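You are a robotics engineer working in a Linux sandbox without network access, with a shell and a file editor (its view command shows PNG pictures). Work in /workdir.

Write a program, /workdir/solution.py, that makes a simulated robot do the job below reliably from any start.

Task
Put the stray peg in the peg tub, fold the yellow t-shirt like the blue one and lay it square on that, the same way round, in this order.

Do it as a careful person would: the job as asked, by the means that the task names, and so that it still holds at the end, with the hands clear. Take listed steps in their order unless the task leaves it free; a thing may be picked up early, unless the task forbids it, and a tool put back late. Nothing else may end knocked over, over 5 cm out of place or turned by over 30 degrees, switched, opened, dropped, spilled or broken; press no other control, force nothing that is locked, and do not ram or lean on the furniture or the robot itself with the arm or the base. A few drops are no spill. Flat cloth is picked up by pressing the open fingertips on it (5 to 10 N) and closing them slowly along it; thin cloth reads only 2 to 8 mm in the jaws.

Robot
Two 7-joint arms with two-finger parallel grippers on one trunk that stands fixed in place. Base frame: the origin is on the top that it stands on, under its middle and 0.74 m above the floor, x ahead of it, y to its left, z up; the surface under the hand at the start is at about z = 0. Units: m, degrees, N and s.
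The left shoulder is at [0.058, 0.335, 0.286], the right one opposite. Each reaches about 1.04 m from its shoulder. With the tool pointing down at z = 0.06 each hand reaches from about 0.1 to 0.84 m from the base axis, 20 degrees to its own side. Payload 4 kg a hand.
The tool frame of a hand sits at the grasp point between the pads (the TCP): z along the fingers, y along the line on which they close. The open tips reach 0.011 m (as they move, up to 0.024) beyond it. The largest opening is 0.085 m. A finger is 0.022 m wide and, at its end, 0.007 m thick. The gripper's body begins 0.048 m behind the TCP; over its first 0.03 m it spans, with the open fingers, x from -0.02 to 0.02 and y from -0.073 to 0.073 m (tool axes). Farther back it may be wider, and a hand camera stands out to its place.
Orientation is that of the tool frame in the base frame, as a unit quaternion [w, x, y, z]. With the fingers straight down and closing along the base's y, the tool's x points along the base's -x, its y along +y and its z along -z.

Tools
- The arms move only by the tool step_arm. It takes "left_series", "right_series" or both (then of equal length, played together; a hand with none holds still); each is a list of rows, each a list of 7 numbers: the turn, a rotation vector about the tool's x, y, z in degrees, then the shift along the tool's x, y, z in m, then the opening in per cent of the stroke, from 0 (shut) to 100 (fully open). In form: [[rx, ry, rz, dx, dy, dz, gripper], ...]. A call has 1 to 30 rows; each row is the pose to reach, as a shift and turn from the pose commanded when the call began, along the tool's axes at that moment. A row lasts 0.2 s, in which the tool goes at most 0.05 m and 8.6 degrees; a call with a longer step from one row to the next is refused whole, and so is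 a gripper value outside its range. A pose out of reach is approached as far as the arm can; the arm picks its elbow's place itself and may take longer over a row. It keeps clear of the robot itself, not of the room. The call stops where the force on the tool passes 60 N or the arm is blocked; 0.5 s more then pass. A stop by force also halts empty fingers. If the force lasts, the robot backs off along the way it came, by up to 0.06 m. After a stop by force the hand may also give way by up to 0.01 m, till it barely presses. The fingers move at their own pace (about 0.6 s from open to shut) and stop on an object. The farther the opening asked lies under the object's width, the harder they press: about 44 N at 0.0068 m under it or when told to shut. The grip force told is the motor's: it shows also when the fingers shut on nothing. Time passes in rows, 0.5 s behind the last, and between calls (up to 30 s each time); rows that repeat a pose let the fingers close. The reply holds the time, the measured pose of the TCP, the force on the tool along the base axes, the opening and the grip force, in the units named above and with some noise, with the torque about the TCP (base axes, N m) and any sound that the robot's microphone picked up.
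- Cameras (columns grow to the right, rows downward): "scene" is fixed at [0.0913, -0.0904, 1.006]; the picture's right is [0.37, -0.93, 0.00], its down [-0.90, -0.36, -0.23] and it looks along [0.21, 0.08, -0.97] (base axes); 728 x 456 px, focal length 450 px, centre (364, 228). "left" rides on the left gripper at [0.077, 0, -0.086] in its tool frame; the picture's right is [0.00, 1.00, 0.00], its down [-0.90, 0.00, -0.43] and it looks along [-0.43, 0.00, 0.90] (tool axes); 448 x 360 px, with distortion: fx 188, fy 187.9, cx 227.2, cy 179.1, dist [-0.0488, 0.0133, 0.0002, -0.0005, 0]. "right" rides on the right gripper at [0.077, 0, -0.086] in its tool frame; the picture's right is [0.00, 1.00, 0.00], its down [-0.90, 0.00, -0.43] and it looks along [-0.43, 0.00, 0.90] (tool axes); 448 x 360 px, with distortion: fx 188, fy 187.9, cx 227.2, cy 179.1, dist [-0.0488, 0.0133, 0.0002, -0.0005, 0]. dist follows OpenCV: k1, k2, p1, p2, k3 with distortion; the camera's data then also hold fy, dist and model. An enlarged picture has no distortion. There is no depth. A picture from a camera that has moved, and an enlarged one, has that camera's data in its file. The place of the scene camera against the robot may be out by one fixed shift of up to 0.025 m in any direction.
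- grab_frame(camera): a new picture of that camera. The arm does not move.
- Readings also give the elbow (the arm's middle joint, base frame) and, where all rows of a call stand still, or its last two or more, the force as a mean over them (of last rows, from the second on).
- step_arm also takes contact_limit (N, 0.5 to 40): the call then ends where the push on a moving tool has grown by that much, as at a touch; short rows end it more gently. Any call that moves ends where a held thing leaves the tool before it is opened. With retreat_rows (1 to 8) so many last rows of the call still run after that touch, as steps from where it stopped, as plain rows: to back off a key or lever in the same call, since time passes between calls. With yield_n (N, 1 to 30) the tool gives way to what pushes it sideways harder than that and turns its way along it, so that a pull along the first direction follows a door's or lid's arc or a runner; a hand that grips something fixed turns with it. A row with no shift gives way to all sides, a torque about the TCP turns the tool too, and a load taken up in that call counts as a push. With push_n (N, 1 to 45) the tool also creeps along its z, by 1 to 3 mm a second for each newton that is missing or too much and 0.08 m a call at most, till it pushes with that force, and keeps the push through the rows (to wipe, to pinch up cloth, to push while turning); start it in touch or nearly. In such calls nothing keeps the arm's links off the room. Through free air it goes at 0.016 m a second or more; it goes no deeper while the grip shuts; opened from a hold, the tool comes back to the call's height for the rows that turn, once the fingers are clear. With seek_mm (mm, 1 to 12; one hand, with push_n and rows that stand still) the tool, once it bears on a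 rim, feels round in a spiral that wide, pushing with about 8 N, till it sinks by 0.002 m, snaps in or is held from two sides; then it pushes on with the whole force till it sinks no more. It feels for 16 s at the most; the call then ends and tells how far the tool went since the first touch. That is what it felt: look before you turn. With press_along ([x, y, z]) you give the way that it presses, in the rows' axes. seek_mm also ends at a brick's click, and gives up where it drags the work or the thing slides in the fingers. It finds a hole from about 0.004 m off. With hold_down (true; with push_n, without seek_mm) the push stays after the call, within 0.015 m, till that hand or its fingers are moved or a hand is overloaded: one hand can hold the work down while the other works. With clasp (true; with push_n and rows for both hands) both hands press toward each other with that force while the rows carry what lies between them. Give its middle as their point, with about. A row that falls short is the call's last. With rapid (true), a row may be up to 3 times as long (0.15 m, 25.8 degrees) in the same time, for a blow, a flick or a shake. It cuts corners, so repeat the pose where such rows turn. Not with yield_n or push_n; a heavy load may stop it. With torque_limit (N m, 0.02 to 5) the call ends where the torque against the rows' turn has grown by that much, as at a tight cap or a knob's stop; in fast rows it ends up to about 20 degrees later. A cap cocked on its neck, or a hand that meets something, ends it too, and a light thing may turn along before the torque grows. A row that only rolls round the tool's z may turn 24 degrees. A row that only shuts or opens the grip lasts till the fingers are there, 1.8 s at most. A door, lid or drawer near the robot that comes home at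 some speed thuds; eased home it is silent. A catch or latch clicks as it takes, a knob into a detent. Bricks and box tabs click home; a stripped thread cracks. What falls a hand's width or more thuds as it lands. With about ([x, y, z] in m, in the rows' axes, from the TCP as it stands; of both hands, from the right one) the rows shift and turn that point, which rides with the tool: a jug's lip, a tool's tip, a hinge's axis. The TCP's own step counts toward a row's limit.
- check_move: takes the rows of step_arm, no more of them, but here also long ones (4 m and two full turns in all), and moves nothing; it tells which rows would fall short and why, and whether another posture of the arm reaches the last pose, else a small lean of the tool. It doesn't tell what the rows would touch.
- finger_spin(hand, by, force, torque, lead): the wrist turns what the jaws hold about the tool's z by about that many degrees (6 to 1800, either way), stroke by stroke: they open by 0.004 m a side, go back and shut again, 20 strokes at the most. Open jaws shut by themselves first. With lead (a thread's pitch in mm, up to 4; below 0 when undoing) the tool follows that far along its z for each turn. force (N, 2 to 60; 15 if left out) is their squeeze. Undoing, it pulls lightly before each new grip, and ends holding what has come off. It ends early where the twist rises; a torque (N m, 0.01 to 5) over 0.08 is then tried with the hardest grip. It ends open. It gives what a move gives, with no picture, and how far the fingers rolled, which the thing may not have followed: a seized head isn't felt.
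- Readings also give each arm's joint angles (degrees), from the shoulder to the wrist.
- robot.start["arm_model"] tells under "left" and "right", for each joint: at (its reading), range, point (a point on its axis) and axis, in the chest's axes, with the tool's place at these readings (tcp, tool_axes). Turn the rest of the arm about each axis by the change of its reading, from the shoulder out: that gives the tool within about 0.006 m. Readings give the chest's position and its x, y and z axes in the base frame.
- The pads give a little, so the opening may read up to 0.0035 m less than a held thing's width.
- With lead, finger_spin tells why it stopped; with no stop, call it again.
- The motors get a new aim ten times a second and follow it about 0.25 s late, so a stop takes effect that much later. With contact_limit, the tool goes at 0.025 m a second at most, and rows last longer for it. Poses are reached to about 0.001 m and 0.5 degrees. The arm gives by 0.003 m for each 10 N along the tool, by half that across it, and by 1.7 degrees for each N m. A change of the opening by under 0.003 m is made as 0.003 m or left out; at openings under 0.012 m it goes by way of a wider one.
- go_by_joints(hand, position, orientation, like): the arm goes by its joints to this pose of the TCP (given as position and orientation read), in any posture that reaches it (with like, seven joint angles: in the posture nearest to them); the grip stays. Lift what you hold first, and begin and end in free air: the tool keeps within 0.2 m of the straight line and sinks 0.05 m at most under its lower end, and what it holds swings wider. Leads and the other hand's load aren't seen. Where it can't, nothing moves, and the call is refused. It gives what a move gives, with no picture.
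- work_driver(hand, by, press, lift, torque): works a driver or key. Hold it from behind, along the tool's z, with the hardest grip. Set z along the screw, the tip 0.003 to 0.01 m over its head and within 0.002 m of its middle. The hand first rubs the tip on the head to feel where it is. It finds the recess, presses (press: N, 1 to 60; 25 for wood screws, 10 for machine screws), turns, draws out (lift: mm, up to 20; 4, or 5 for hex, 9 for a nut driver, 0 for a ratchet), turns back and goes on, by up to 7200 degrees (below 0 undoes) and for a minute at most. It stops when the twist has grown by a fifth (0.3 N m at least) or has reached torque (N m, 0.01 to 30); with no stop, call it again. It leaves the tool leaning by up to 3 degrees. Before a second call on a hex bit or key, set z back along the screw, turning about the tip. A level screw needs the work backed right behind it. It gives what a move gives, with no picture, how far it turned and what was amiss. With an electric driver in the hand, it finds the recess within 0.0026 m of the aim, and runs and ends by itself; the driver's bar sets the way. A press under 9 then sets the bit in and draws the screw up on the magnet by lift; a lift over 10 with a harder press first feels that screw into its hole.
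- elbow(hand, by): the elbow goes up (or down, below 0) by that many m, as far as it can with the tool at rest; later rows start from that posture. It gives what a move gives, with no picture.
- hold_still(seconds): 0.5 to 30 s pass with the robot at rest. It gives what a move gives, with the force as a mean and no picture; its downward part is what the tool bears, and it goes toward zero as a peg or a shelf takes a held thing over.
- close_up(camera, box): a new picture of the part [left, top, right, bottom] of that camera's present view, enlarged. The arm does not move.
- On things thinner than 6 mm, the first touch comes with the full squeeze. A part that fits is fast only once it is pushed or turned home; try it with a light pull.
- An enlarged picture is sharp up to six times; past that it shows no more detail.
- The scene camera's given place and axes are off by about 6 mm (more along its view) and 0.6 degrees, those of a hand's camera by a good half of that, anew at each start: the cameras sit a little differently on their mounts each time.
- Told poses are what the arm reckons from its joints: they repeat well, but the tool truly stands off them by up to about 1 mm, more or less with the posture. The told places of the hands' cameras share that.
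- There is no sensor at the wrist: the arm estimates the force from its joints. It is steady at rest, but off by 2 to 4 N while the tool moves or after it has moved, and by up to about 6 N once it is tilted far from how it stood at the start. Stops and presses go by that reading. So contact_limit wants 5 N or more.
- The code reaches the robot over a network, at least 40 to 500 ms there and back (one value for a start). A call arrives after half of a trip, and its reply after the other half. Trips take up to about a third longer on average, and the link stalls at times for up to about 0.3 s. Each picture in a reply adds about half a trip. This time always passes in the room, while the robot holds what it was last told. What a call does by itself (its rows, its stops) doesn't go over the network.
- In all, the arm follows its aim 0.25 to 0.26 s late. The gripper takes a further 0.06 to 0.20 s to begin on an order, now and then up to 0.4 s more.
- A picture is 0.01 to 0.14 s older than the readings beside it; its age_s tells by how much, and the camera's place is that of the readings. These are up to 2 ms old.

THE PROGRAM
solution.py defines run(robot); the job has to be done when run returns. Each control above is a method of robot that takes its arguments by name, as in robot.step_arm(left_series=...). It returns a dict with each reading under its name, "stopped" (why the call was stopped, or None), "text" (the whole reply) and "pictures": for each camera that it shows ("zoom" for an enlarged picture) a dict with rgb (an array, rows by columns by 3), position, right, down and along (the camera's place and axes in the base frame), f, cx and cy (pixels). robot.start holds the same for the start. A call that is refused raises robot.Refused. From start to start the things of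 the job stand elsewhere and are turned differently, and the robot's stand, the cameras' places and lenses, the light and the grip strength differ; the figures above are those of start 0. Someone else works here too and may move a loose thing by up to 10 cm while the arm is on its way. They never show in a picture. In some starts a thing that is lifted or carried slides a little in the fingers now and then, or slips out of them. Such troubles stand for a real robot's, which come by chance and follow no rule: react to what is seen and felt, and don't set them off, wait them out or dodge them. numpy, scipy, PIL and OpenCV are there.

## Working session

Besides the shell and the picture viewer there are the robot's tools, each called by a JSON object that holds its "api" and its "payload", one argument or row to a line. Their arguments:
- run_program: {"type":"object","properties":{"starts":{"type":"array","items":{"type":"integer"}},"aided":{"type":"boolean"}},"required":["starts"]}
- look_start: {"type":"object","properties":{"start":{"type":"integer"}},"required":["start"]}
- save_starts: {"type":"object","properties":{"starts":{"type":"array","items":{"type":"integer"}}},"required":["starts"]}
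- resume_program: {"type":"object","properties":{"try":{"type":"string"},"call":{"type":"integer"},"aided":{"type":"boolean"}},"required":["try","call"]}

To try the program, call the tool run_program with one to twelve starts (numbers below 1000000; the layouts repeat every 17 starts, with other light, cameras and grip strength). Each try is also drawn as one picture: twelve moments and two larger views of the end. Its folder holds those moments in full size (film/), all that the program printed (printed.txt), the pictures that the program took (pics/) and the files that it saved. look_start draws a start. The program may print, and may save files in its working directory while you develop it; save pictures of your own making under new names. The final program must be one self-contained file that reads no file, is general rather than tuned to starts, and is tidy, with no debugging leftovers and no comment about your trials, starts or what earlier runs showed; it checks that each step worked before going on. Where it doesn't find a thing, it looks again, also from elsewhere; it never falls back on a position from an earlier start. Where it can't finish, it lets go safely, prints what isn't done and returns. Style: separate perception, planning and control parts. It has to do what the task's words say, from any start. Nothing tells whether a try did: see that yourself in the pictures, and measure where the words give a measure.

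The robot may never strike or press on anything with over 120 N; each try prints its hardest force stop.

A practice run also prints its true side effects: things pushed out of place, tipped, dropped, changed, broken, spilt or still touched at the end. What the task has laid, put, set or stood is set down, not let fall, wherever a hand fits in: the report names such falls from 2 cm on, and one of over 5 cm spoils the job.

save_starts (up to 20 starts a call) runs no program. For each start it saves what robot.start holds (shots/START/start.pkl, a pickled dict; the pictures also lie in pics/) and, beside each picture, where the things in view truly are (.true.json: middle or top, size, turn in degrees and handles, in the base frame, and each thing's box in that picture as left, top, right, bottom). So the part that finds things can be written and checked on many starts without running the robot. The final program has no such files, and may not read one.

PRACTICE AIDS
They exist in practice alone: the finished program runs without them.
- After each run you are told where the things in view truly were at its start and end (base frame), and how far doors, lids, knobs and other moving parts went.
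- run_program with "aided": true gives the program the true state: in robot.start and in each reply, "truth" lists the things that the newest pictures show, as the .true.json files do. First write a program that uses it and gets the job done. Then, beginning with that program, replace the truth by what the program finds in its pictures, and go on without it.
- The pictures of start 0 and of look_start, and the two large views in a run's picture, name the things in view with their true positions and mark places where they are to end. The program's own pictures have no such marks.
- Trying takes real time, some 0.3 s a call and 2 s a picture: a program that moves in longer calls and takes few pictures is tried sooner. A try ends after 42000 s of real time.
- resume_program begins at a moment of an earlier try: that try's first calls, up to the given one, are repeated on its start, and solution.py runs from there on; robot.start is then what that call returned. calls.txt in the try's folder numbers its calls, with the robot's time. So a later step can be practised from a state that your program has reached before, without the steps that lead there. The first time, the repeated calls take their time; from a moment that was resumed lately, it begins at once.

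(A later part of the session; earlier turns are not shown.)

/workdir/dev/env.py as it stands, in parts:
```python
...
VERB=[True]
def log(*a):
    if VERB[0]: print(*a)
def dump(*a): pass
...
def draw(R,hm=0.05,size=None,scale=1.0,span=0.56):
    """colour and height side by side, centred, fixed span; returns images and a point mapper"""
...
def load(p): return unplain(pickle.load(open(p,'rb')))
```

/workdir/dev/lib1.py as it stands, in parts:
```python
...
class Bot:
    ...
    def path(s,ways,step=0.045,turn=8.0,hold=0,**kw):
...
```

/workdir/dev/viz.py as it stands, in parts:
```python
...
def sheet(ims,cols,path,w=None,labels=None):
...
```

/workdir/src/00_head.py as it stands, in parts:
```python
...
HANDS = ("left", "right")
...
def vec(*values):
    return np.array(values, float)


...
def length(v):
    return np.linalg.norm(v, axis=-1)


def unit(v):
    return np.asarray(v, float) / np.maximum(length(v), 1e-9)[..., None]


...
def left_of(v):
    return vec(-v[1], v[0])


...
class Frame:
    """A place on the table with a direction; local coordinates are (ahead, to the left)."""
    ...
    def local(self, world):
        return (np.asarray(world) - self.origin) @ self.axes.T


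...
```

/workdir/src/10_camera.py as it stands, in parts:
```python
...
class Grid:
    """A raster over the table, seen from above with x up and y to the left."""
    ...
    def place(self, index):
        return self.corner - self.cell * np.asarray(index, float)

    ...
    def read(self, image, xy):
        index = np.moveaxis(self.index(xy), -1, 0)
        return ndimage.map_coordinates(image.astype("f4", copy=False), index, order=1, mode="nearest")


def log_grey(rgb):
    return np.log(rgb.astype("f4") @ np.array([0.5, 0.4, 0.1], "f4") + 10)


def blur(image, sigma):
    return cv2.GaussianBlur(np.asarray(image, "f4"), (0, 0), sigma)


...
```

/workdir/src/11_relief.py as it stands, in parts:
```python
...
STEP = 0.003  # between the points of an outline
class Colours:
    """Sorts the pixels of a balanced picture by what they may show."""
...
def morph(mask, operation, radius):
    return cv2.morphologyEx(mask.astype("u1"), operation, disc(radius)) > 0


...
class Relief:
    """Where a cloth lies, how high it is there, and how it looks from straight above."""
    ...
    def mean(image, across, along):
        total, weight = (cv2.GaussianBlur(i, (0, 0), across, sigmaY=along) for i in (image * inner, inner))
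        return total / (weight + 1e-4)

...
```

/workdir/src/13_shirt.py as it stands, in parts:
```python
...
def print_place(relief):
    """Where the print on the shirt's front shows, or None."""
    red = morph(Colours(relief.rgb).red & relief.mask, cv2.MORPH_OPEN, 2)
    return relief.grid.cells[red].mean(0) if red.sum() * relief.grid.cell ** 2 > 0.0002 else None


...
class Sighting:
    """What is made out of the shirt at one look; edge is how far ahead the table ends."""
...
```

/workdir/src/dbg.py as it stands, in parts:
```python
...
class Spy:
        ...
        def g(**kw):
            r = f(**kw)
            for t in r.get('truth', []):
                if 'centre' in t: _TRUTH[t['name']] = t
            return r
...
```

View /workdir/pics/a.png

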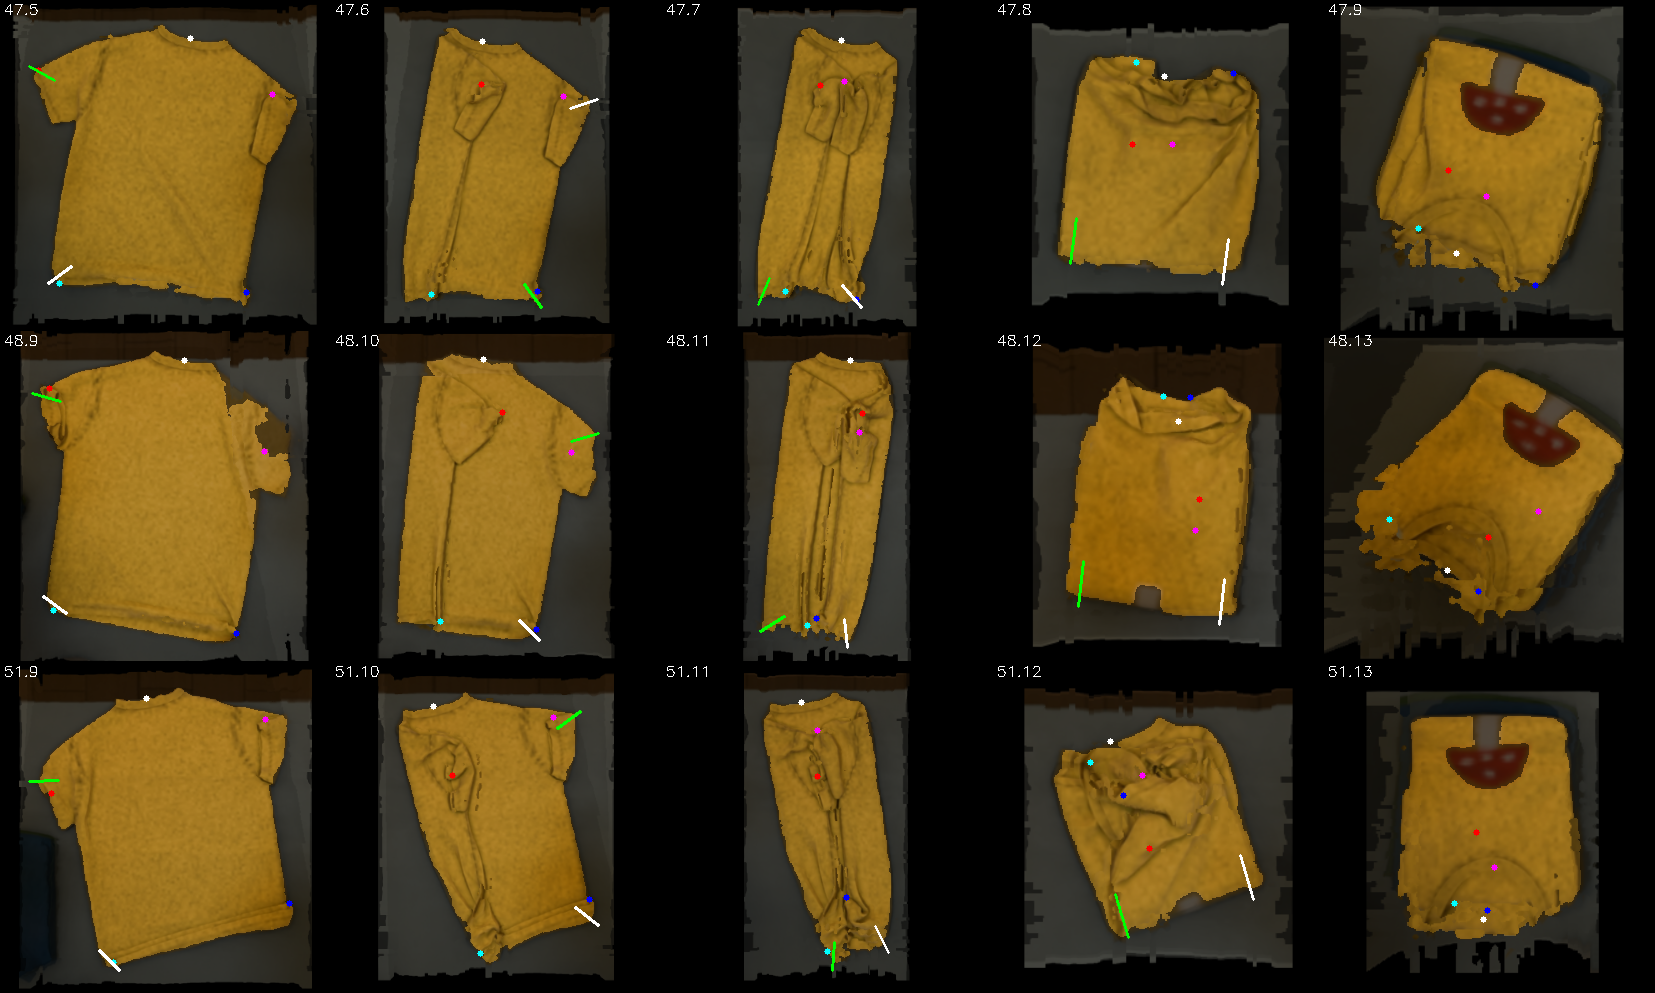

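```bash
cd /workdir && ls runs/028_start47/film; python3 -c "
import cv2
im=cv2.imread('runs/028_start47/film.png'); print(im.shape)
"; grep -E 'PILE|TRUTH' runs/028_start4[78]/log.txt runs/028_start51/log.txt | cut -c1-900; cat src/30_control.py
```

```text
00_0s.png
01_20s.png
02_49s.png
03_62s.png
04_85s.png
05_98s.png
06_119s.png
07_140s.png
08_159s.png
09_191s.png
10_240s.png
11_267s.png
(1000, 1280, 3)
runs/028_start47/log.txt:PILE Box(origin=array([0.31855742, 0.38915775]), angle=np.float64(-13.495735168457031), size=array([0.22136353, 0.18325716]), top=np.float64(0.03223736453406966))
runs/028_start47/log.txt:PILE Box(origin=array([0.31777603, 0.3889689 ]), angle=np.float64(-13.706962585449219), size=array([0.22272726, 0.18465806]), top=np.float64(0.029829181243678903))
runs/028_start47/log.txt:TRUTH {'name': 'yellow t-shirt', 'centre': [0.325, 0.397, 0.057], 'corners': [[0.191, 0.349, 0.041], [0.39, 0.292, 0.058], [0.441, 0.452, 0.058], [0.259, 0.503, 0.057]], 'top_z': 0.086, 'own_corners': [[0.194, 0.351, 0.031], [0.251, 0.468, 0.058], [0.309, 0.438, 0.061], [0.283, 0.4, 0.061]], 'lies_open': 0.27, 'neck': [0.226, 0.43, 0.054]} {'name': 'folded blue t-shirt', 'centre': [0.316, 0.39, 0.031], 'size': [0.189, 0.229, 0.021], 'yaw': 76.0, 'tilt': 0, 'foot_top_z': [0.021, 0.042]}
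runs/028_start48/log.txt:PILE Box(origin=array([0.30349139, 0.52358539]), angle=np.float64(-30.735485076904297), size=array([0.21755764, 0.17180039]), top=np.float64(0.03962593897659681))
runs/028_start48/log.txt:PILE Box(origin=array([0.30361077, 0.52269543]), angle=np.float64(-31.328697204589844), size=array([0.21623575, 0.17192632]), top=np.float64(0.040080230529816886))
runs/028_start48/log.txt:TRUTH {'name': 'yellow t-shirt', 'centre': [0.317, 0.518, 0.057], 'corners': [[0.188, 0.5, 0.046], [0.354, 0.401, 0.061], [0.434, 0.537, 0.063], [0.3, 0.649, 0.054]], 'top_z': 0.082, 'own_corners': [[0.211, 0.547, 0.052], [0.283, 0.636, 0.063], [0.265, 0.537, 0.071], [0.291, 0.487, 0.069]], 'lies_open': 0.25, 'neck': [0.232, 0.578, 0.06]} {'name': 'folded blue t-shirt', 'centre': [0.305, 0.532, 0.031], 'size': [0.189, 0.229, 0.021], 'yaw': 61.0, 'tilt': 0, 'foot_top_z': [0.021, 0.042]}
runs/028_start51/log.txt:PILE Box(origin=array([0.2584297 , 0.45200595]), angle=np.float64(-1.2188644409179688), size=array([0.21904171, 0.1801791 ]), top=np.float64(0.03523654419917018))
runs/028_start51/log.txt:PILE Box(origin=array([0.25816255, 0.45207573]), angle=np.float64(-1.2188644409179688), size=array([0.21885991, 0.18024229]), top=np.float64(0.03451893208502428))
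runs/028_start51/log.txt:TRUTH {'name': 'yellow t-shirt', 'centre': [0.256, 0.443, 0.058], 'corners': [[0.16, 0.523, 0.053], [0.163, 0.362, 0.058], [0.345, 0.368, 0.066], [0.351, 0.521, 0.057]], 'top_z': 0.081, 'own_corners': [[0.159, 0.445, 0.053], [0.166, 0.478, 0.064], [0.237, 0.456, 0.051], [0.202, 0.438, 0.059]], 'lies_open': 0.24, 'neck': [0.15, 0.449, 0.053]} {'name': 'folded blue t-shirt', 'centre': [0.257, 0.454, 0.031], 'size': [0.189, 0.229, 0.021], 'yaw': 88.0, 'tilt': 0, 'foot_top_z': [0.021, 0.042]}


# ======================================================================================
# Control
# ======================================================================================

@dataclass
class To:
    """A waypoint; what is left out stays as it is. Without a lean, the hand leans as near to the
    wish as its arm allows. It takes at least so many rows of at most that step to get there."""
    p: np.ndarray = None
    side: float = None
    lean: np.ndarray = None
    gap: float = None
    wish: tuple = (0, 0)
    rows: int = 1
    step: float = None

    def after(self, hand, pose):
        lean = self.lean
        if lean is None:
            lean = pose.lean if self.p is None else easy_lean(hand, self.p, self.wish)
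        return Pose(pose.p if self.p is None else self.p, pose.side if self.side is None else self.side,
                    np.array(lean, float), pose.gap if self.gap is None else self.gap)


def to(pose, **how):
    return To(p=pose.p, side=pose.side, lean=pose.lean, gap=pose.gap, **how)


def joined(stages):
    """One set of ways from several that follow each other."""
    return {hand: [w for stage in stages for w in stage[hand]] for hand in stages[0]}


class Arms:
    """Moves both hands through waypoints given in the base frame."""

    def __init__(self, robot):
        self.robot = robot
        self.state = robot.hold_still(seconds=0.5)
        self.aim = {h: self.measured(h, self.gap(h) if self.gap(h) > 0.015 else 0.0) for h in HANDS}

    def position(self, hand):
        return np.array(self.state[hand + "_position"])

    def gap(self, hand):
        return self.state[hand + "_finger_gap"]

    def force(self, hand):
        return np.array(self.state[hand + "_contact_force"])

    def measured(self, hand, gap):
        rotation = Rotation.from_quat(np.roll(self.state[hand + "_orientation"], -1))
        fingers = rotation.apply([0, 0, 1.0])
        lean = unit(fingers[:2]) * np.degrees(np.arccos(np.clip(-fingers[2], -1, 1)))
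        side = bearing((tilt(lean).inv() * rotation).apply([1.0, 0, 0]))
        roll = -OUTWARD[hand] * self.state[hand + "_joint angles"][6]
        about = neutral_side(hand, self.position(hand), lean) + roll
        return Pose(self.position(hand), about + wrap(side - about), lean, gap)

    @staticmethod
    def between(hand, start, end):
        """Close poses along the straight way, leaning more where the arm would else be cramped."""
        poses = [start.toward(end, t) for t in np.linspace(0, 1, 11)]
        allowed = 0.5 + max(arm_strain(hand, q.p, q.lean) for q in (start, end))
        return [q if arm_strain(hand, q.p, q.lean) <= allowed else replace(q, lean=easy_lean(hand, q.p, q.lean))
                for q in poses]

    def rows(self, ways, fast):
        """The poses, row by row, that take the hands through their waypoints in step."""
        rows = {h: [self.aim[h]] for h in ways}
        for stage in itertools.zip_longest(*ways.values(), fillvalue=To()):
            lines = {h: self.between(h, rows[h][-1], w.after(h, rows[h][-1])) for h, w in zip(ways, stage)}
            needs = [[max(np.hypot(b.side - a.side, length(b.lean - a.lean)) / (22 if fast else 7.5),
                          length(b.p - a.p) / (w.step or (0.12 if fast else 0.045)), w.rows / 10)
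                      for a, b in zip(line, line[1:])] for line, w in zip(lines.values(), stage)]
            passed = np.r_[0, np.cumsum(np.max(needs, 0))]
            marks = np.interp(np.linspace(0, passed[-1], int(np.ceil(passed[-1] - 1e-6)) + 1)[1:], passed, range(11))
            for h, line in lines.items():
                rows[h] += [line[k].toward(line[k + 1], mark - k) for mark in marks for k in [min(int(mark), 9)]]
        return {h: poses[1:] for h, poses in rows.items()}

    def series(self, rows):
        """Rows of poses as the steps from the present aim that the robot takes."""
        out = {}
        for hand, poses in rows.items():
            origin, back = self.aim[hand].p, self.aim[hand].rotation.inv()
            out[hand + "_series"] = [[*(back * q.rotation).as_rotvec(degrees=True).tolist(),
                                      *back.apply(q.p - origin).tolist(),
                                      float(min(100, 100 * q.gap / STROKE))] for q in poses]
        return out

    def move(self, ways, fast=False, **options):
        """Take each hand of ways through its waypoints; tell whether all were reached."""
        rows = self.rows(ways, fast)
        if fast:
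            options["rapid"] = True
        for first in range(0, len(next(iter(rows.values()))), 30):
            part = {h: poses[first:first + 30] for h, poses in rows.items()}
            self.state = self.robot.step_arm(**self.series(part), **options)
            short = bool(self.state["stopped"]) or "out of reach" in self.state["text"]
            for h, poses in part.items():
                self.aim[h] = self.measured(h, poses[-1].gap) if short else poses[-1]
            note(self, list(part))  # DBG
            if short:
                return False
        return True

    def travel(self, ways):
        """Move fast through free air, one hand after the other where the arms would else meet."""
        def room(order):
            now, least = dict(self.aim), 0.03
            for part in order:
                for poses in zip(*self.rows(part, False).values()):
                    now.update(zip(part, poses))
                    least = min(least, room_between(now))
            return round(float(least), 3)

        orders = [[ways]] + [[{h: ways[h]} for h in hands] for hands in itertools.permutations(ways)]
        if len(max(orders, key=room)) > 1: log('  in turn', [room(o) for o in orders])  # DBG
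        return all(self.move(part, fast=True) for part in max(orders, key=room))

    def reaches(self, ways):
        """Whether the robot finds every waypoint in reach; nothing moves."""
        rows = self.rows(ways, True)
        stride = -(-len(next(iter(rows.values()))) // 30)
        try:
            reply = self.robot.check_move(**self.series({h: r[::-stride][::-1] for h, r in rows.items()}))
        except self.robot.Refused:
            return True
        if "fall short" in reply["text"]: log('  check:', reply['text'][:200])  # DBG
        return "fall short" not in reply["text"]

    def straighten(self, hand):
        """Bring an elbow that has swung aside back over the line from the shoulder to the wrist."""
        joints = self.state[hand + "_joint angles"]
        if abs(joints[2]) < 20:
            return
        aim = self.aim[hand]
        try:
            self.state = self.robot.go_by_joints(
                hand=hand, position=aim.p.tolist(), orientation=np.roll(aim.rotation.as_quat(), 1).tolist(),
                like=[joints[0] - joints[2], joints[1], 0.0, joints[3], 0.0, joints[5], joints[6]])
        except self.robot.Refused as refusal:  # DBG
            log('refused', refusal); return  # DBG
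        except self.robot.Refused:
            return
        self.aim[hand] = self.measured(hand, aim.gap)
        log('  straighten', hand, joints, self.state[hand + "_joint angles"]); note(self, [hand])  # DBG
```

View /workdir/runs/028_start47/film.png

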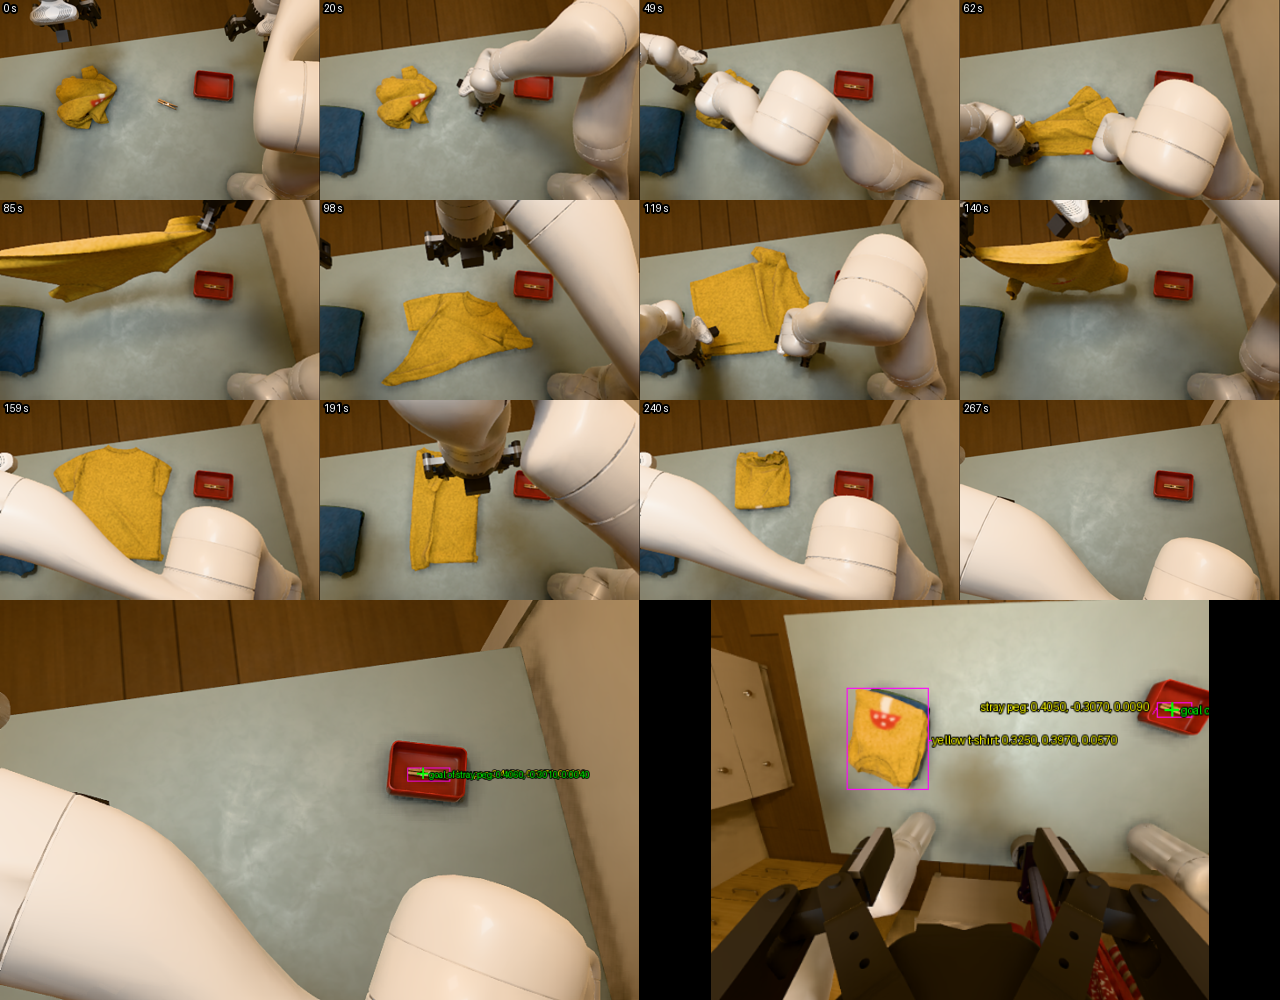

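```bash
cd /workdir && for r in $(ls runs | cut -d_ -f1 | uniq); do echo -n "$r:$(ls runs/${r}_*/look*.pkl 2>/dev/null | wc -l) "; done; echo; cat dev/env.py; grep -E '^(LOOK|HELD|lay|PLAN)' runs/028_start52/log.txt | cut -c1-160 | sed -n 20,34p; sed -n 75,200p src/11_relief.py; nproc; python3 -c "import sklearn" ; python3 -c "import torch"; python3 -c "import mujoco"
```

```text
002:0 003:0 004:0 005:0 006:0 007:0 008:0 009:0 010:0 011:0 012:0 013:0 014:0 015:0 016:0 017:0 018:0 019:0 020:0 021:0 022:0 023:2 024:6 025:55 026:36 027:83 028:80 
import glob,sys,os,pickle,json
sys.path.insert(0,'/workdir/dev')
from viz import sheet
exec(compile(''.join(open(_f).read() for _f in sorted(glob.glob('/workdir/src/[0-9]*.py'))),'/workdir/solution.py','exec'))
np.set_printoptions(precision=3,suppress=True,linewidth=200)
VERB=[True]
def log(*a):
    if VERB[0]: print(*a)
def dump(*a): pass
def bgr(i): return np.ascontiguousarray(i[:,:,::-1])
def draw(R,hm=0.05,size=None,scale=1.0,span=0.56):
    """colour and height side by side, centred, fixed span; returns images and a point mapper"""
    c=(R.points.min(0)+R.points.max(0))/2; g=Grid.over(c-span/2,c+span/2,span/(size or 374))
    idx=R.grid.index(g.cells)[...,::-1].astype('f4')
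    m=cv2.remap(R.mask.astype('u1'),idx,None,cv2.INTER_NEAREST)>0
    a=cv2.remap(R.rgb.astype('f4'),idx,None,cv2.INTER_LINEAR); a=np.where(m[...,None],a,a*0.45)
    h=cv2.remap(R.height.astype('f4'),idx,None,cv2.INTER_LINEAR)
    b=cv2.applyColorMap(np.clip((h+0.003)/hm*255,0,255).astype('u1'),cv2.COLORMAP_TURBO)*m[...,None]
    px=lambda p:tuple(int(round(x)) for x in g.index(np.array(p)[:2])[::-1])
    return bgr(np.clip(a,0,255).astype('u1')),b.astype('u1'),px
def unplain(o):
    if isinstance(o,dict) and '__c' in o: return globals()[o['__c']](**{k:unplain(v) for k,v in o.items() if k!='__c'})
    if isinstance(o,dict): return {k:unplain(v) for k,v in o.items()}
    if isinstance(o,list): return [unplain(v) for v in o]
    return o
def load(p): return unplain(pickle.load(open(p,'rb')))
HELD span 0.402 [2.7, 4.1] {'left': [45, 37, 20, 33, 7], 'right': [27, 7, 27, 45, 40]}
lay corners ['left', 'right'] 0.39 [0.2  0.15] 0
LOOK 6 area 0.091 open 0.63 floor [ 0.004  -0.0088 -0.003 ]
PLAN corners {'left': ([0.47, 0.229], -84, [0.0, 0.0]), 'right': ([0.164, -0.043], -35, [8.0, -6.0])} 48 0.17
HELD span 0.479 [2.0, 3.7] {'left': [37, 47, 47, 2, 26], 'right': [24, 6, 29, 49, 38]}
lay corners ['left', 'right'] 0.467 [0.17 0.15] -5
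LOOK 7 area 0.074 open 0.51 floor [ 0.004  -0.0088 -0.003 ]
PLAN corners {'left': ([0.327, -0.049], -150, [0.0, 0.0]), 'right': ([0.101, -0.082], -56, [-4.0, -10.0])} 82 0.94
HELD span 0.318 [3.1, 3.1] {'left': [28, 29, 2, 47, 26], 'right': [18, 5, 32, 42, 37]}
lay corners ['left', 'right'] 0.306 [0.23 0.09] 15
LOOK 8 area 0.075 open 0.53 floor [ 0.004  -0.0088 -0.003 ]
PLAN corners {'left': ([0.17, 0.233], 56, [10.0, 34.0]), 'right': ([0.571, 0.07], 77, [0.0, 0.0])} -68 1.57
HELD span 0.455 [2.7, 3.7] {'left': [47, 33, 2, 45, 25], 'right': [36, 51, 46, 1, 24]}
lay corners ['left', 'right'] 0.443 [0.2  0.14] 0
LOOK 9 area 0.104 open 0.71 floor [-0.0017 -0.0118 -0.0007]
    def lifted(self, image, grid, z):
        """An image of this plate drawn on another grid, as if all of it lay at the height z."""
        stretch = np.asarray(self.eye[2] / (self.eye[2] - z))[..., None]
        index = self.grid.index(self.eye[:2] + (grid.cells - self.eye[:2]) * stretch)
        return cv2.remap(np.asarray(image, "f4"), index[..., ::-1].astype("f4"), None, cv2.INTER_LINEAR)


@dataclass
class Relief:
    """Where a cloth lies, how high it is there, and how it looks from straight above."""
    grid: Grid
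    mask: np.ndarray
    height: np.ndarray
    rgb: np.ndarray

    @property
    def area(self):
        return self.mask.sum() * self.grid.cell ** 2

    @property
    def points(self):
        return self.grid.cells[self.mask]

    @cached_property
    def outline(self):
        """Evenly spaced points along the edge, counter-clockwise."""
        contours, _ = cv2.findContours(self.mask.astype("u1"), cv2.RETR_EXTERNAL, cv2.CHAIN_APPROX_NONE)
        edge = self.grid.place(max(contours, key=len)[:, 0, ::-1])
        edge = ndimage.gaussian_filter1d(edge, 1.5, axis=0, mode="wrap")
        edge = np.vstack([edge, edge[:1]])
        run = np.r_[0, np.cumsum(length(np.diff(edge, axis=0)))]
        return np.stack([np.interp(np.arange(0, run[-1], STEP), run, e) for e in edge.T], -1)


def smoothed_costs(costs, step, jump):
    """Sum the costs of the levels along rows and columns, with penalties for changing level."""
    total = np.zeros_like(costs)
    for axis, way in itertools.product((1, 2), (1, -1)):
        run = np.zeros_like(np.moveaxis(costs, axis, 0)[0])
        for cost, out in zip(np.moveaxis(costs, axis, 0)[::way], np.moveaxis(total, axis, 0)[::way]):
            run -= run.min(0)
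            best = np.minimum(run, jump)
            best[1:] = np.minimum(best[1:], run[:-1] + step)
            best[:-1] = np.minimum(best[:-1], run[1:] + step)
            run = cost + best
            out += run
    return total


def weave(plate, mask):
    """The fine pattern of the cloth in the mask, as far as it changes from left to right."""
    inner = morph(mask, cv2.MORPH_ERODE, 1).astype("f4")

    def mean(image, across, along):
        total, weight = (cv2.GaussianBlur(i, (0, 0), across, sigmaY=along) for i in (image * inner, inner))
        return total / (weight + 1e-4)

    grey = log_grey(plate.rgb)
    detail = (mean(grey, 0.7, 0.7) - mean(grey, 2.5, 0.7)) * inner
    return detail / np.sqrt(mean(detail ** 2, 2, 2) + 1e-6)


def relief_of(plates, masks, highest):
    """Measure a cloth that shows in the masks of two plates, by matching its weave level by level."""
    base = plates[0].grid
    places = base.cells[masks[0] & masks[1]]
    grid = Grid.over(places.min(0) - 0.03, places.max(0) + 0.03, base.cell)
    layers = [np.dstack([weave(p, m), m]) for p, m in zip(plates, masks)]
    levels = np.arange(-0.015, highest, 0.002)
    costs = np.empty((len(levels), *grid.shape), "f4")
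    for k, z in enumerate(levels):
        a, b = (p.lifted(layer, grid, z) for p, layer in zip(plates, layers))
        costs[k] = 0.15 * np.maximum(a[..., 1], b[..., 1]) - blur(a[..., 0] * b[..., 0], 1.8)
    costs = smoothed_costs(costs, 0.3, 3.5)
    best = costs.argmin(0).clip(1, len(levels) - 2)
    below, here, above = (np.take_along_axis(costs, best[None] + k, 0)[0] for k in (-1, 0, 1))
    height = levels[best] + 0.002 * np.clip(0.5 * (below - above) / (below - 2 * here + above + 1e-6), -1, 1)
    height = cv2.medianBlur(height.astype("f4"), 5)
    mask = np.logical_and(*(p.lifted(m, grid, height) > 0.5 for p, m in zip(plates, masks)))
    mask = ndimage.binary_fill_holes(largest(morph(mask, cv2.MORPH_OPEN, 2)))
    return Relief(grid, mask, height, sum(p.lifted(p.rgb, grid, height) for p in plates) / 2)


def lowest_plane(relief):
    """The plane (slopes in x and y, and height at the origin) on which a spread cloth seems to lie."""
    inner = morph(relief.mask, cv2.MORPH_ERODE, 4)
    places, heights = relief.grid.cells[inner][::20], relief.height[inner][::20] - 0.004
    middle = places.mean(0)

    def misfit(plane):
        above = heights - (places - middle) @ plane[:2] - plane[2]
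        return np.where(above > 0, 0.12 * above, -0.88 * above).mean() + 0.2 * plane[:2] @ plane[:2] + 4 * plane[2] ** 2

    plane = minimize(misfit, np.zeros(3), method="Powell").x
    return np.r_[plane[:2], plane[2] - middle @ plane[:2]]


def rescaled(grid, error, eye):
    """The grid that is right for things whose heights, seen from eye, were measured too high by error."""
    scale = eye[2] / (eye[2] - error)
    return Grid(eye[:2] + (grid.corner - eye[:2]) * scale, grid.shape, grid.cell * scale)


def levelled(relief, floor, eye):
    """The relief with what is left of the cameras' errors taken out, so that the floor lies at z = 0."""
    error = relief.grid.cells @ floor[:2] + floor[2]
    return replace(relief, grid=rescaled(relief.grid, error[relief.mask].mean(), eye), height=relief.height - error)


def shirt_mask(plate):
    """Where the yellow shirt shows, its print included."""
    colours, cell = Colours(plate.rgb), plate.grid.cell
    shirt = largest(morph(colours.yellow & plate.seen, cv2.MORPH_OPEN, 0.003 / cell))
    for patch in blobs(colours.red & morph(shirt, cv2.MORPH_CLOSE, 0.03 / cell), 10):
        rim = morph(patch, cv2.MORPH_DILATE, 0.006 / cell) & ~patch
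        if shirt[rim].mean() > 0.3 and patch.sum() * cell ** 2 < 0.003:
            shirt |= patch
    shirt |= (colours.rgb.min(-1) > 150) & morph(shirt, cv2.MORPH_CLOSE, 0.012 / cell)
    return ndimage.binary_fill_holes(morph(shirt, cv2.MORPH_CLOSE, 0.003 / cell))
2Traceback (most recent call last):
  File "<string>", line 1, in <module>
    import sklearn
ModuleNotFoundError: No module named 'sklearn'
Traceback (most recent call last):
  File "<string>", line 1, in <module>
    import torch
ModuleNotFoundError: No module named 'torch'
```

```bash
cd /workdir/dev && cat > mkdata.py <<'E'
from env import *
import re
VERB[0]=False
D=[]
for d in sorted(glob.glob('/workdir/runs/0[2-9]*')):
    if not os.path.exists(d+'/look01.pkl'): continue
    held=None; lay=None; recs={}
    for l in open(d+'/log.txt'):
        if l.startswith('HELD'):
            m=re.match(r'HELD span ([\d.]+) (\[.*?\]) (.*)',l); held=(float(m[1]),eval(m[2]),eval(m[3]))
        elif l.startswith('lay'):
            m=re.match(r'lay (\w+) (\[.*?\]) ([\d.]+)',l); lay=m and (m[1],eval(m[2]),float(m[3]))
        elif l.startswith('LOOK'):
            recs[int(l.split()[1])]=(held,lay); held=lay=None
    for k,(held,lay) in recs.items():
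        L=load(d+'/look%02d.pkl'%k); t=L['truth'].get('yellow t-shirt')
        if not t: continue
        R=L['relief']
        import dataclasses
        D.append(dict(name=d.split('/')[-1].replace('_start',':')+'.%d'%k,held=held,lay=lay,laid=L['laid'] and L['laid'].place and (L['laid'].place.origin,L['laid'].place.angle,L['laid'].kind),
            truth=np.array(t['own_corners']+[t['neck']]),open=t.get('lies_open'),edge=L['layout'].edge,
            R=(R.grid.corner,R.grid.shape,R.grid.cell,R.mask,R.height.astype('f2'),R.rgb.astype('u1')),file=d+'/look%02d.pkl'%k))
pickle.dump(D,open('/workdir/dev/data.pkl','wb')); print(len(D))
E
python3 mkdata.py; cat > data.py <<'E'
from env import *
VERB[0]=False
D=pickle.load(open('/workdir/dev/data.pkl','rb'))
for d in D:
    c,s,cell,m,h,rgb=d['R']; d['R']=Relief(Grid(c,s,cell),m,h.astype('f4'),rgb.astype('f4')); d['seen']=Sighting(d['R'],d['edge'])
    d['place']=d['laid'] and Frame(*d['laid'][:2])
E
cat > t22.py <<'E'
from data import *
rows=[]
for d in D:
    if not (d['held'] and d['lay'] and len(d['lay'][1])==2 and d['place'] and d['held'][2] and d['lay'][0]!='turn'): continue
    span=d['held'][0]; P=d['place']; O=d['R'].outline
    what=''
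    for h in HANDS:
        x=d['held'][2][h]; 
        what+='S' if min(x[2:4])<=8 else 'H' if min(x[:2])<=7 else 'C' if x[4]<=9 else 'h' if x[4]>=35 else '.'
    loc=P.local(O); far=loc[loc[:,0].argmax()]
    T=P.local(d['truth'][2:4,:2]); off=[cdist([t],loc).min() for t in T]
    fs=min(length(T-far))
    rows.append((span,f"{d['name']:10} {span*100:.0f} {what} far {far[0]*100:.0f},{far[1]*100:+.0f} {'S' if fs<0.085 else '-'} "+' '.join(f"({t[0]*100:.0f},{t[1]*100:+.0f}){'*' if o>.025 else ''}" for t,o in zip(T,off))))
rows=[r for _,r in sorted(rows) if _>0.34]
print(len(rows)); 
for a,b in zip(rows[:len(rows)//2+1],rows[len(rows)//2+1:]+['','']): print(a[1:].ljust(52),b[1:])
E
python3 t22.py
```

```text
Traceback (most recent call last):
  File "/workdir/dev/mkdata.py", line 20, in <module>
    D.append(dict(name=d.split('/')[-1].replace('_start',':')+'.%d'%k,held=held,lay=lay,laid=L['laid'] and L['laid'].place and (L['laid'].place.origin,L['laid'].place.angle,L['laid'].kind),
                                                                                             ~^^^^^^^^
KeyError: 'laid'
Traceback (most recent call last):
  File "/workdir/dev/t22.py", line 1, in <module>
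    from data import *
  File "/workdir/dev/data.py", line 3, in <module>
    D=pickle.load(open('/workdir/dev/data.pkl','rb'))
                  ~~~~^^^^^^^^^^^^^^^^^^^^^^^^^^^^^^
FileNotFoundError: [Errno 2] No such file or directory: '/workdir/dev/data.pkl'
```

```bash
cd /workdir/dev && sed -i "s/laid=L\['laid'\] and/laid=L.get('laid') and/" mkdata.py && python3 mkdata.py && python3 t22.py
```

```text
262
83
26:26.13  34 HS far 42,-1 S (41,-1) (0,-19)          26:29.5   45 SS far 24,-7 - (-3,-20) (-2,+24)
28:57.2   35 .. far 20,-1 S (20,-2) (16,-9)          28:49.3   45 CH far 21,-9 - (11,+9) (15,+22)
27:37.4   35 h. far 29,-3 S (27,-1) (15,-5)*         28:51.7   46 SS far 27,-7 - (-4,+24) (1,-20)
27:39.8   35 HS far 35,-10 S (34,-11) (-5,-8)        28:52.9   46 SS far 29,-10 - (-3,+22) (-2,-24)
28:50.6   35 SH far 34,+5 S (34,+6) (-3,+13)         28:49.9   46 CH far 21,-7 - (13,+9) (11,+19)
28:49.6   35 SH far 34,-2 S (34,-2) (-4,+15)         28:50.3   46 HC far 19,-13 S (18,-14) (9,-9)*
27:36.7   36 HS far 41,+0 S (-5,-11) (41,-1)         28:54.9   46 Sh far 31,-10 S (-6,+8) (31,-11)
27:35.3   36 S. far 13,-1 - (-1,+16) (8,-19)         27:37.6   46 hS far 36,+5 S (-4,-12) (36,+5)
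26:25.10  36 SH far 37,+10 S (-1,+21) (37,+10)       28:49.8   46 CH far 25,-10 - (14,+20) (16,+8)
27:36.9   36 SH far 41,+2 S (41,+3) (-3,+19)         28:54.8   47 hS far 30,+7 S (30,+7) (-1,-24)
27:39.10  37 SH far 40,+4 S (-5,+16) (40,+4)         26:26.8   47 SS far 29,-8 - (-3,+23) (-2,-24)
28:47.4   37 HS far 38,-2 S (34,-4) (-4,-8)          27:34.4   47 S. far 27,+12 - (-2,+24) (3,-22)
27:36.6   37 HS far 40,+1 S (40,+1) (-5,-10)         27:45.3   47 HS far 22,+2 S (22,+8) (-4,-28)
27:39.5   37 SH far 36,+8 S (35,+9) (0,+20)          28:57.8   47 SS far 27,-9 - (3,+19) (1,-23)
26:25.8   38 HS far 43,-7 S (42,-8) (-3,-20)         27:37.7   47 hS far 31,+10 S (31,+10) (-7,-5)
28:51.4   38 HS far 34,-4 S (-1,-18) (32,-3)         28:52.7   48 SH far 19,-9 - (18,-18) (-2,+18)
28:48.4   39 HS far 39,+0 S (38,-1) (-2,-20)         27:37.10  48 SS far 28,-2 - (1,+23) (-1,-24)
28:48.8   39 SH far 33,+9 - (-4,+19) (41,+6)*        26:29.7   48 SS far 28,+8 - (-3,-24) (1,+24)
26:26.4   39 HS far 40,-2 S (-3,-19) (41,-2)         27:45.9   49 SS far 31,+13 - (-0,-19) (-1,+27)
28:54.5   39 .h far 29,-12 - (7,+15)* (15,+18)       26:25.5   49 SS far 27,+10 - (-4,-25) (-0,+23)
28:50.4   39 HS far 32,-2 S (-1,-14) (32,-4)         28:48.5   49 SS far 26,+13 - (1,+23) (-1,-25)
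26:26.3   40 hS far 30,+8 S (29,+8) (-3,-22)         26:25.6   49 SS far 27,-16 - (-4,-27) (-5,+18)
27:44.4   40 HS far 38,-1 S (38,-1) (-4,+0)          27:39.9   49 SS far 29,+3 - (1,+24) (-7,-20)
27:42.4   40 HS far 39,-2 S (38,-3) (-3,-2)          28:57.4   49 SS far 27,-9 - (-2,-26) (1,+21)
28:52.6   40 CH far 27,+8 S (8,+3)* (27,+9)          27:36.5   50 SH far 28,-10 S (-2,+25) (28,-10)
28:51.2   40 .S far 29,+7 - (0,+14) (-4,-20)         27:45.4   50 SS far 28,-12 - (0,+24) (1,-24)
27:36.4   41 Sh far 36,-3 S (35,-2) (-6,+14)         27:36.8   50 SS far 30,+1 - (-2,+25) (-5,-19)
28:57.3   41 HS far 39,+0 S (-1,-21) (39,+0)         27:42.3   50 HC far 18,-18 S (8,-7)* (17,-20)
26:29.6   41 HS far 38,+0 S (-0,-19) (38,-0)         27:42.6   50 SS far 28,+14 - (-2,-18) (-2,+27)
27:37.2   42 h. far 28,+12 - (13,-6)* (18,-17)       28:52.4   50 HC far 20,+6 - (9,-22) (17,-4)
27:37.9   42 hS far 29,+10 S (29,+10) (-2,-22)       26:25.4   50 hS far 25,+9 S (-3,-26) (25,+9)
27:45.6   42 SS far 29,-14 - (-2,+17) (-6,-18)       26:25.9   50 SS far 28,-10 - (-3,+20) (-2,-26)
27:37.8   42 hS far 31,+6 S (-1,-22) (31,+7)         26:26.5   50 SS far 28,-10 - (-3,-26) (-3,+18)
28:54.7   42 h. far 21,-8 S (12,-9)* (19,-2)         27:44.5   51 HS far 28,+14 S (28,+14) (-7,-13)
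26:25.3   44 hS far 36,+5 S (36,+4) (-6,-1)          28:50.7   51 SH far 22,-15 S (2,+16) (22,-15)
28:48.7   44 CH far 25,+17 S (24,+18) (13,+6)*       28:48.3   51 HS far 25,+12 S (-2,-26) (25,+12)
27:36.3   44 .H far 18,-13 - (16,+5) (14,+20)        26:26.14  52 SS far 28,-12 - (-4,+21) (1,-26)
26:25.2   44 h. far 24,+12 - (14,-8) (17,-19)        27:44.6   52 SS far 28,+3 - (-1,+25) (-1,-24)
27:44.9   44 SS far 24,+11 - (-3,+21) (2,-24)        27:44.3   52 HS far 26,+13 S (-1,-25) (27,+13)
28:54.3   44 hS far 21,+3 S (20,+5) (7,-24)          26:25.7   52 HS far 27,+12 S (0,-25) (27,+12)
27:39.7   45 SS far 28,-3 - (-0,+22) (0,-25)         28:47.3   52 HS far 22,+9 S (-2,-29) (22,+10)
27:34.3   45 HS far 24,+10 S (24,+10) (-3,-27)       
```

```bash
cd /workdir/dev && cat > t23.py <<'E'
from data import *
from viz import sheet
ims=[];labs=[]
sel=[d for d in D if d['name'][:3] in('027','026','025') and d['place'] and d['lay'] and d['lay'][0]=='corners' and (d['held'][0]<0.345 or len(d['lay'][1])<2)]
print(len(sel))
for d in sel[:54]:
    a,b,px=draw(d['R'],size=190,span=0.54)
    for p,c in zip(d['truth'],[(255,0,0),(255,255,0),(0,0,255),(255,0,255),(255,255,255)]): cv2.circle(a,px(p),3,c,-1)
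    ims.append(a); labs.append(d['name'][1:]+' %.0f'%(100*d['held'][0]))
sheet(ims,9,'/workdir/pics/a.png',labels=labs)
E
python3 t23.py
```

```text
17
```

View /workdir/pics/a.png

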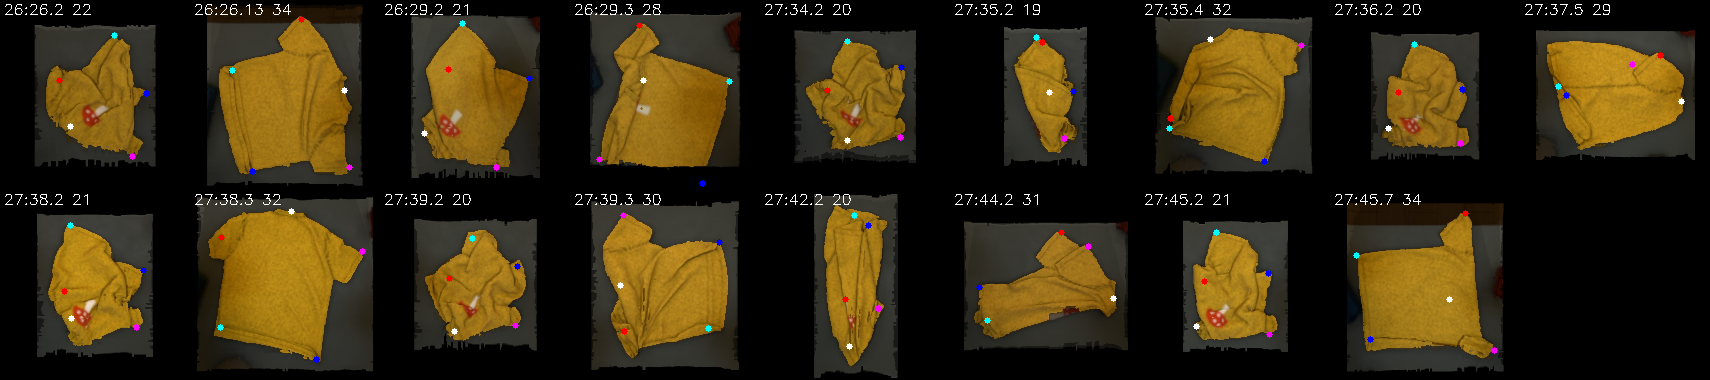

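```bash
cd /workdir/dev && cat > feat.py <<'E'
from data import *
def feats(d):
    s=d['seen']; R=d['R']; g=R.grid; O=R.outline; n=len(O); m=R.mask.astype('f4')
    C=s.corners; xy=np.array([O[c.index] for c in C]); F={}
    small=cv2.resize(m,None,fx=.25,fy=.25,interpolation=cv2.INTER_AREA); small=np.pad(small,60); gs=Grid(g.corner+(240-1.5)*g.cell,small.shape,4*g.cell)
    for sg in (.008,.016,.032,.064): F['cov%d'%(sg*1000)]=gs.read(blur(small,sg/gs.cell),xy)
    for sg in (.012,.03):
        F['th%d'%(sg*1000)]=g.read(blur(np.clip(R.height,0,.05)*m,sg/g.cell),xy)/g.read(blur(m,sg/g.cell),xy)*30
    cov=gs.read(blur(small,.014/gs.cell),O)
    def win(i,a,b,sgn): return cov[(i+sgn*np.arange(int(a/STEP),int(b/STEP)))%n]
    F['notch']=np.array([max(win(c.index,.02,.15,k).max() for k in (1,-1)) for c in C])*3
    F['notch2']=np.array([min(win(c.index,.02,.17,k).max() for k in (1,-1)) for c in C])*3
    F['twin']=np.array([min(win(c.index,.055,.1,k).min() for k in (1,-1)) for c in C])*3
    # straight run
    def run(i,k):
        for L in range(12,110,2):
            P=O[(i+k*np.arange(3,L))%n]; u=unit(P[-1]-P[0])
            if np.abs((P-P[0])@left_of(u)).max()>.007: break
        return L*STEP
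    rr=np.sort([[run(c.index,k) for k in (1,-1)] for c in C],1); F['runmin']=rr[:,0]*5; F['runmax']=rr[:,1]*5
    grey=log_grey(R.rgb); inner=morph(R.mask,cv2.MORPH_ERODE,4)&~morph(Colours(R.rgb).red,cv2.MORPH_DILATE,12)
    cre=np.clip(blur(grey,4)-blur(grey,1)-.02,0,.1)*inner
    dark=blur(cre,.02/g.cell)/(blur(inner,.02/g.cell)+1e-3)
    ins=np.array([O[c.index]+.06*c.inward for c in C]); F['crease6']=g.read(dark,ins)*100; F['crease0']=g.read(dark,xy)*100
    pp=print_place(R); F['print']=np.zeros(len(C)) if pp is None else (np.clip(length(xy-pp),.12,.3)-.22)*5
    P=d['place']; two=bool(P and d['lay'] and d['laid'][2]!='turn'); z=np.zeros(len(C))
    span=d['held'][0] if two and len(d['lay'][1])==2 else 0
    if two:
        L=P.local(xy); LO=P.local(O); far=LO[LO[:,0].argmax()]
        isfar=np.exp(-(length(L-far)/.07)**2); held=np.exp(-(length(np.c_[L[:,0]+.01,np.abs(L[:,1])-span/2])/.07)**2)
        opp=-np.sign(L[:,1])*np.clip(far[1]/.08,-1,1)
    else: isfar=held=opp=z; far=vec(0,0)
    mid=float(.34<span<.415); big=float(span>=.415); sm=float(span<=.34)
    F.update(far_s=isfar*sm,far_m=isfar*mid,far_b=isfar*big,held_s=held*sm,held_m=held*mid,held_b=held*big,opp_m=held*opp*mid,opp_b=held*opp*big,heldlong=held*big*(far[0]-.25)*10)
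    F['one']=z+1
    dist=cdist(xy,d['truth'][2:4,:2])
    return F,dist,xy
if __name__=='__main__':
    out=[]
    for d in D:
        if d['laid'] and d['laid'][2]=='fold' or (d['place'] is None and not d['name'].endswith('.1')): continue
        out.append((d['name'],*feats(d),d['seen'].fit.misfit,d['seen'].hem is not None,d['held'],d['lay']))
    pickle.dump(out,open('feat.pkl','wb')); print(len(out))
E
time python3 feat.py; cat > t24.py <<'E'
import pickle,numpy as np,sys
from scipy.optimize import minimize
A=pickle.load(open('feat.pkl','rb'))
A=[a for a in A if a[4]>0.011]
def fit(S,keys,lam=.05):
    X=np.vstack([np.c_[tuple(a[1][k] for k in keys)] for a in S]); dist=np.concatenate([a[2].min(1) for a in S])
    w0=np.concatenate([np.full(len(a[2]),.2 if a[0].endswith('.1') else 1) for a in S])
    y=dist<.055; W=((dist<.055)|(dist>.095))*w0
    def f(w):
        z=X@w; p=1/(1+np.exp(-z)); return (W*(np.logaddexp(0,z)-y*z)).sum()+lam*w@w, X.T@(W*(p-y))+2*lam*w
    return minimize(f,np.zeros(len(keys)),jac=True,method='L-BFGS-B').x
def ev(keys,show=False):
    starts=sorted({a[0].split('.')[0] for a in A}); top=[];pair=[];ll=0;poss=[];bad=[]
    for k in range(5):
        te=set(starts[k::5]); w=fit([a for a in A if a[0].split('.')[0] not in te],keys)
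        for a in A:
            if a[0].split('.')[0] in te:
                z=np.c_[tuple(a[1][k] for k in keys)]@w; d=a[2]; dm=d.min(1); i=z.argmax(); top.append(dm[i]<.09)
                ll+=(((dm<.055)|(dm>.095))*(np.logaddexp(0,z)-(dm<.055)*z)).sum()*(.2 if a[0].endswith('.1') else 1)
                ok=np.linalg.norm(a[3]-a[3][i],axis=1)>.16; j=np.where(ok,z,-99).argmax()
                pair.append(dm[i]<.09 and dm[j]<.09 and d[i].argmin()!=d[j].argmin()); poss.append((d.min(0)<.07).all() and np.linalg.norm(a[3][d[:,0].argmin()]-a[3][d[:,1].argmin()])>.16)
                if dm[i]>=.09: bad.append(a[0])
    if show: print(bad)
    return round(ll),round(np.mean(top),2),sum(pair),sum(poss),len(top)
keys=list(A[0][1]); print(ev(keys,True)); print(dict(zip(keys,fit(A,keys).round(1))))
sel=['one']
for _ in range(14):
    r=sorted((ev(sel+[k]),k) for k in keys if k not in sel)[0]; sel.append(r[1]); print(r)
E
python3 t24.py
```

```text
191
['026:26.2', '027:37.2', '027:37.3', '027:37.4', '027:37.5', '027:37.6', '027:45.2', '027:45.10', '028:51.1', '027:38.2', '028:47.1', '028:52.8', '024:11.1', '027:34.2', '028:54.5', '028:54.6', '028:54.7', '027:35.3', '027:42.2', '028:49.1', '028:49.4', '028:49.7', '028:49.8', '028:49.9', '026:25.2', '027:36.1', '027:44.1', '027:44.2', '028:50.2', '028:50.5']
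(297, np.float64(0.8), np.int64(71), np.int64(119), 150)
{'cov8': np.float64(6.5), 'cov16': np.float64(1.9), 'cov32': np.float64(-5.3), 'cov64': np.float64(-15.3), 'th12': np.float64(4.1), 'th30': np.float64(-3.1), 'notch': np.float64(2.4), 'notch2': np.float64(-0.0), 'twin': np.float64(-0.2), 'runmin': np.float64(-1.8), 'runmax': np.float64(-1.6), 'crease6': np.float64(0.7), 'crease0': np.float64(-0.6), 'print': np.float64(-2.0), 'far_s': np.float64(0.4), 'far_m': np.float64(3.2), 'far_b': np.float64(1.6), 'held_s': np.float64(-1.1), 'held_m': np.float64(-0.6), 'held_b': np.float64(-0.8), 'opp_m': np.float64(-0.8), 'opp_b': np.float64(1.3), 'heldlong': np.float64(3.4), 'one': np.float64(-0.5)}
((412, np.float64(0.42), np.int64(39), np.int64(119), 150), 'cov64')
((356, np.float64(0.63), np.int64(57), np.int64(119), 150), 'notch')
((344, np.float64(0.67), np.int64(63), np.int64(119), 150), 'cov8')
((337, np.float64(0.66), np.int64(61), np.int64(119), 150), 'far_m')
((330, np.float64(0.67), np.int64(70), np.int64(119), 150), 'opp_b')
((324, np.float64(0.68), np.int64(67), np.int64(119), 150), 'runmax')
((318, np.float64(0.68), np.int64(62), np.int64(119), 150), 'heldlong')
((313, np.float64(0.71), np.int64(67), np.int64(119), 150), 'far_b')
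((309, np.float64(0.75), np.int64(71), np.int64(119), 150), 'th12')
((305, np.float64(0.79), np.int64(71), np.int64(119), 150), 'th30')
((302, np.float64(0.81), np.int64(72), np.int64(119), 150), 'print')
((301, np.float64(0.8), np.int64(73), np.int64(119), 150), 'held_s')
((299, np.float64(0.81), np.int64(72), np.int64(119), 150), 'held_b')
((297, np.float64(0.81), np.int64(72), np.int64(119), 150), 'runmin')
real	0m27.092s
user	0m26.706s
sys	0m0.608s
```

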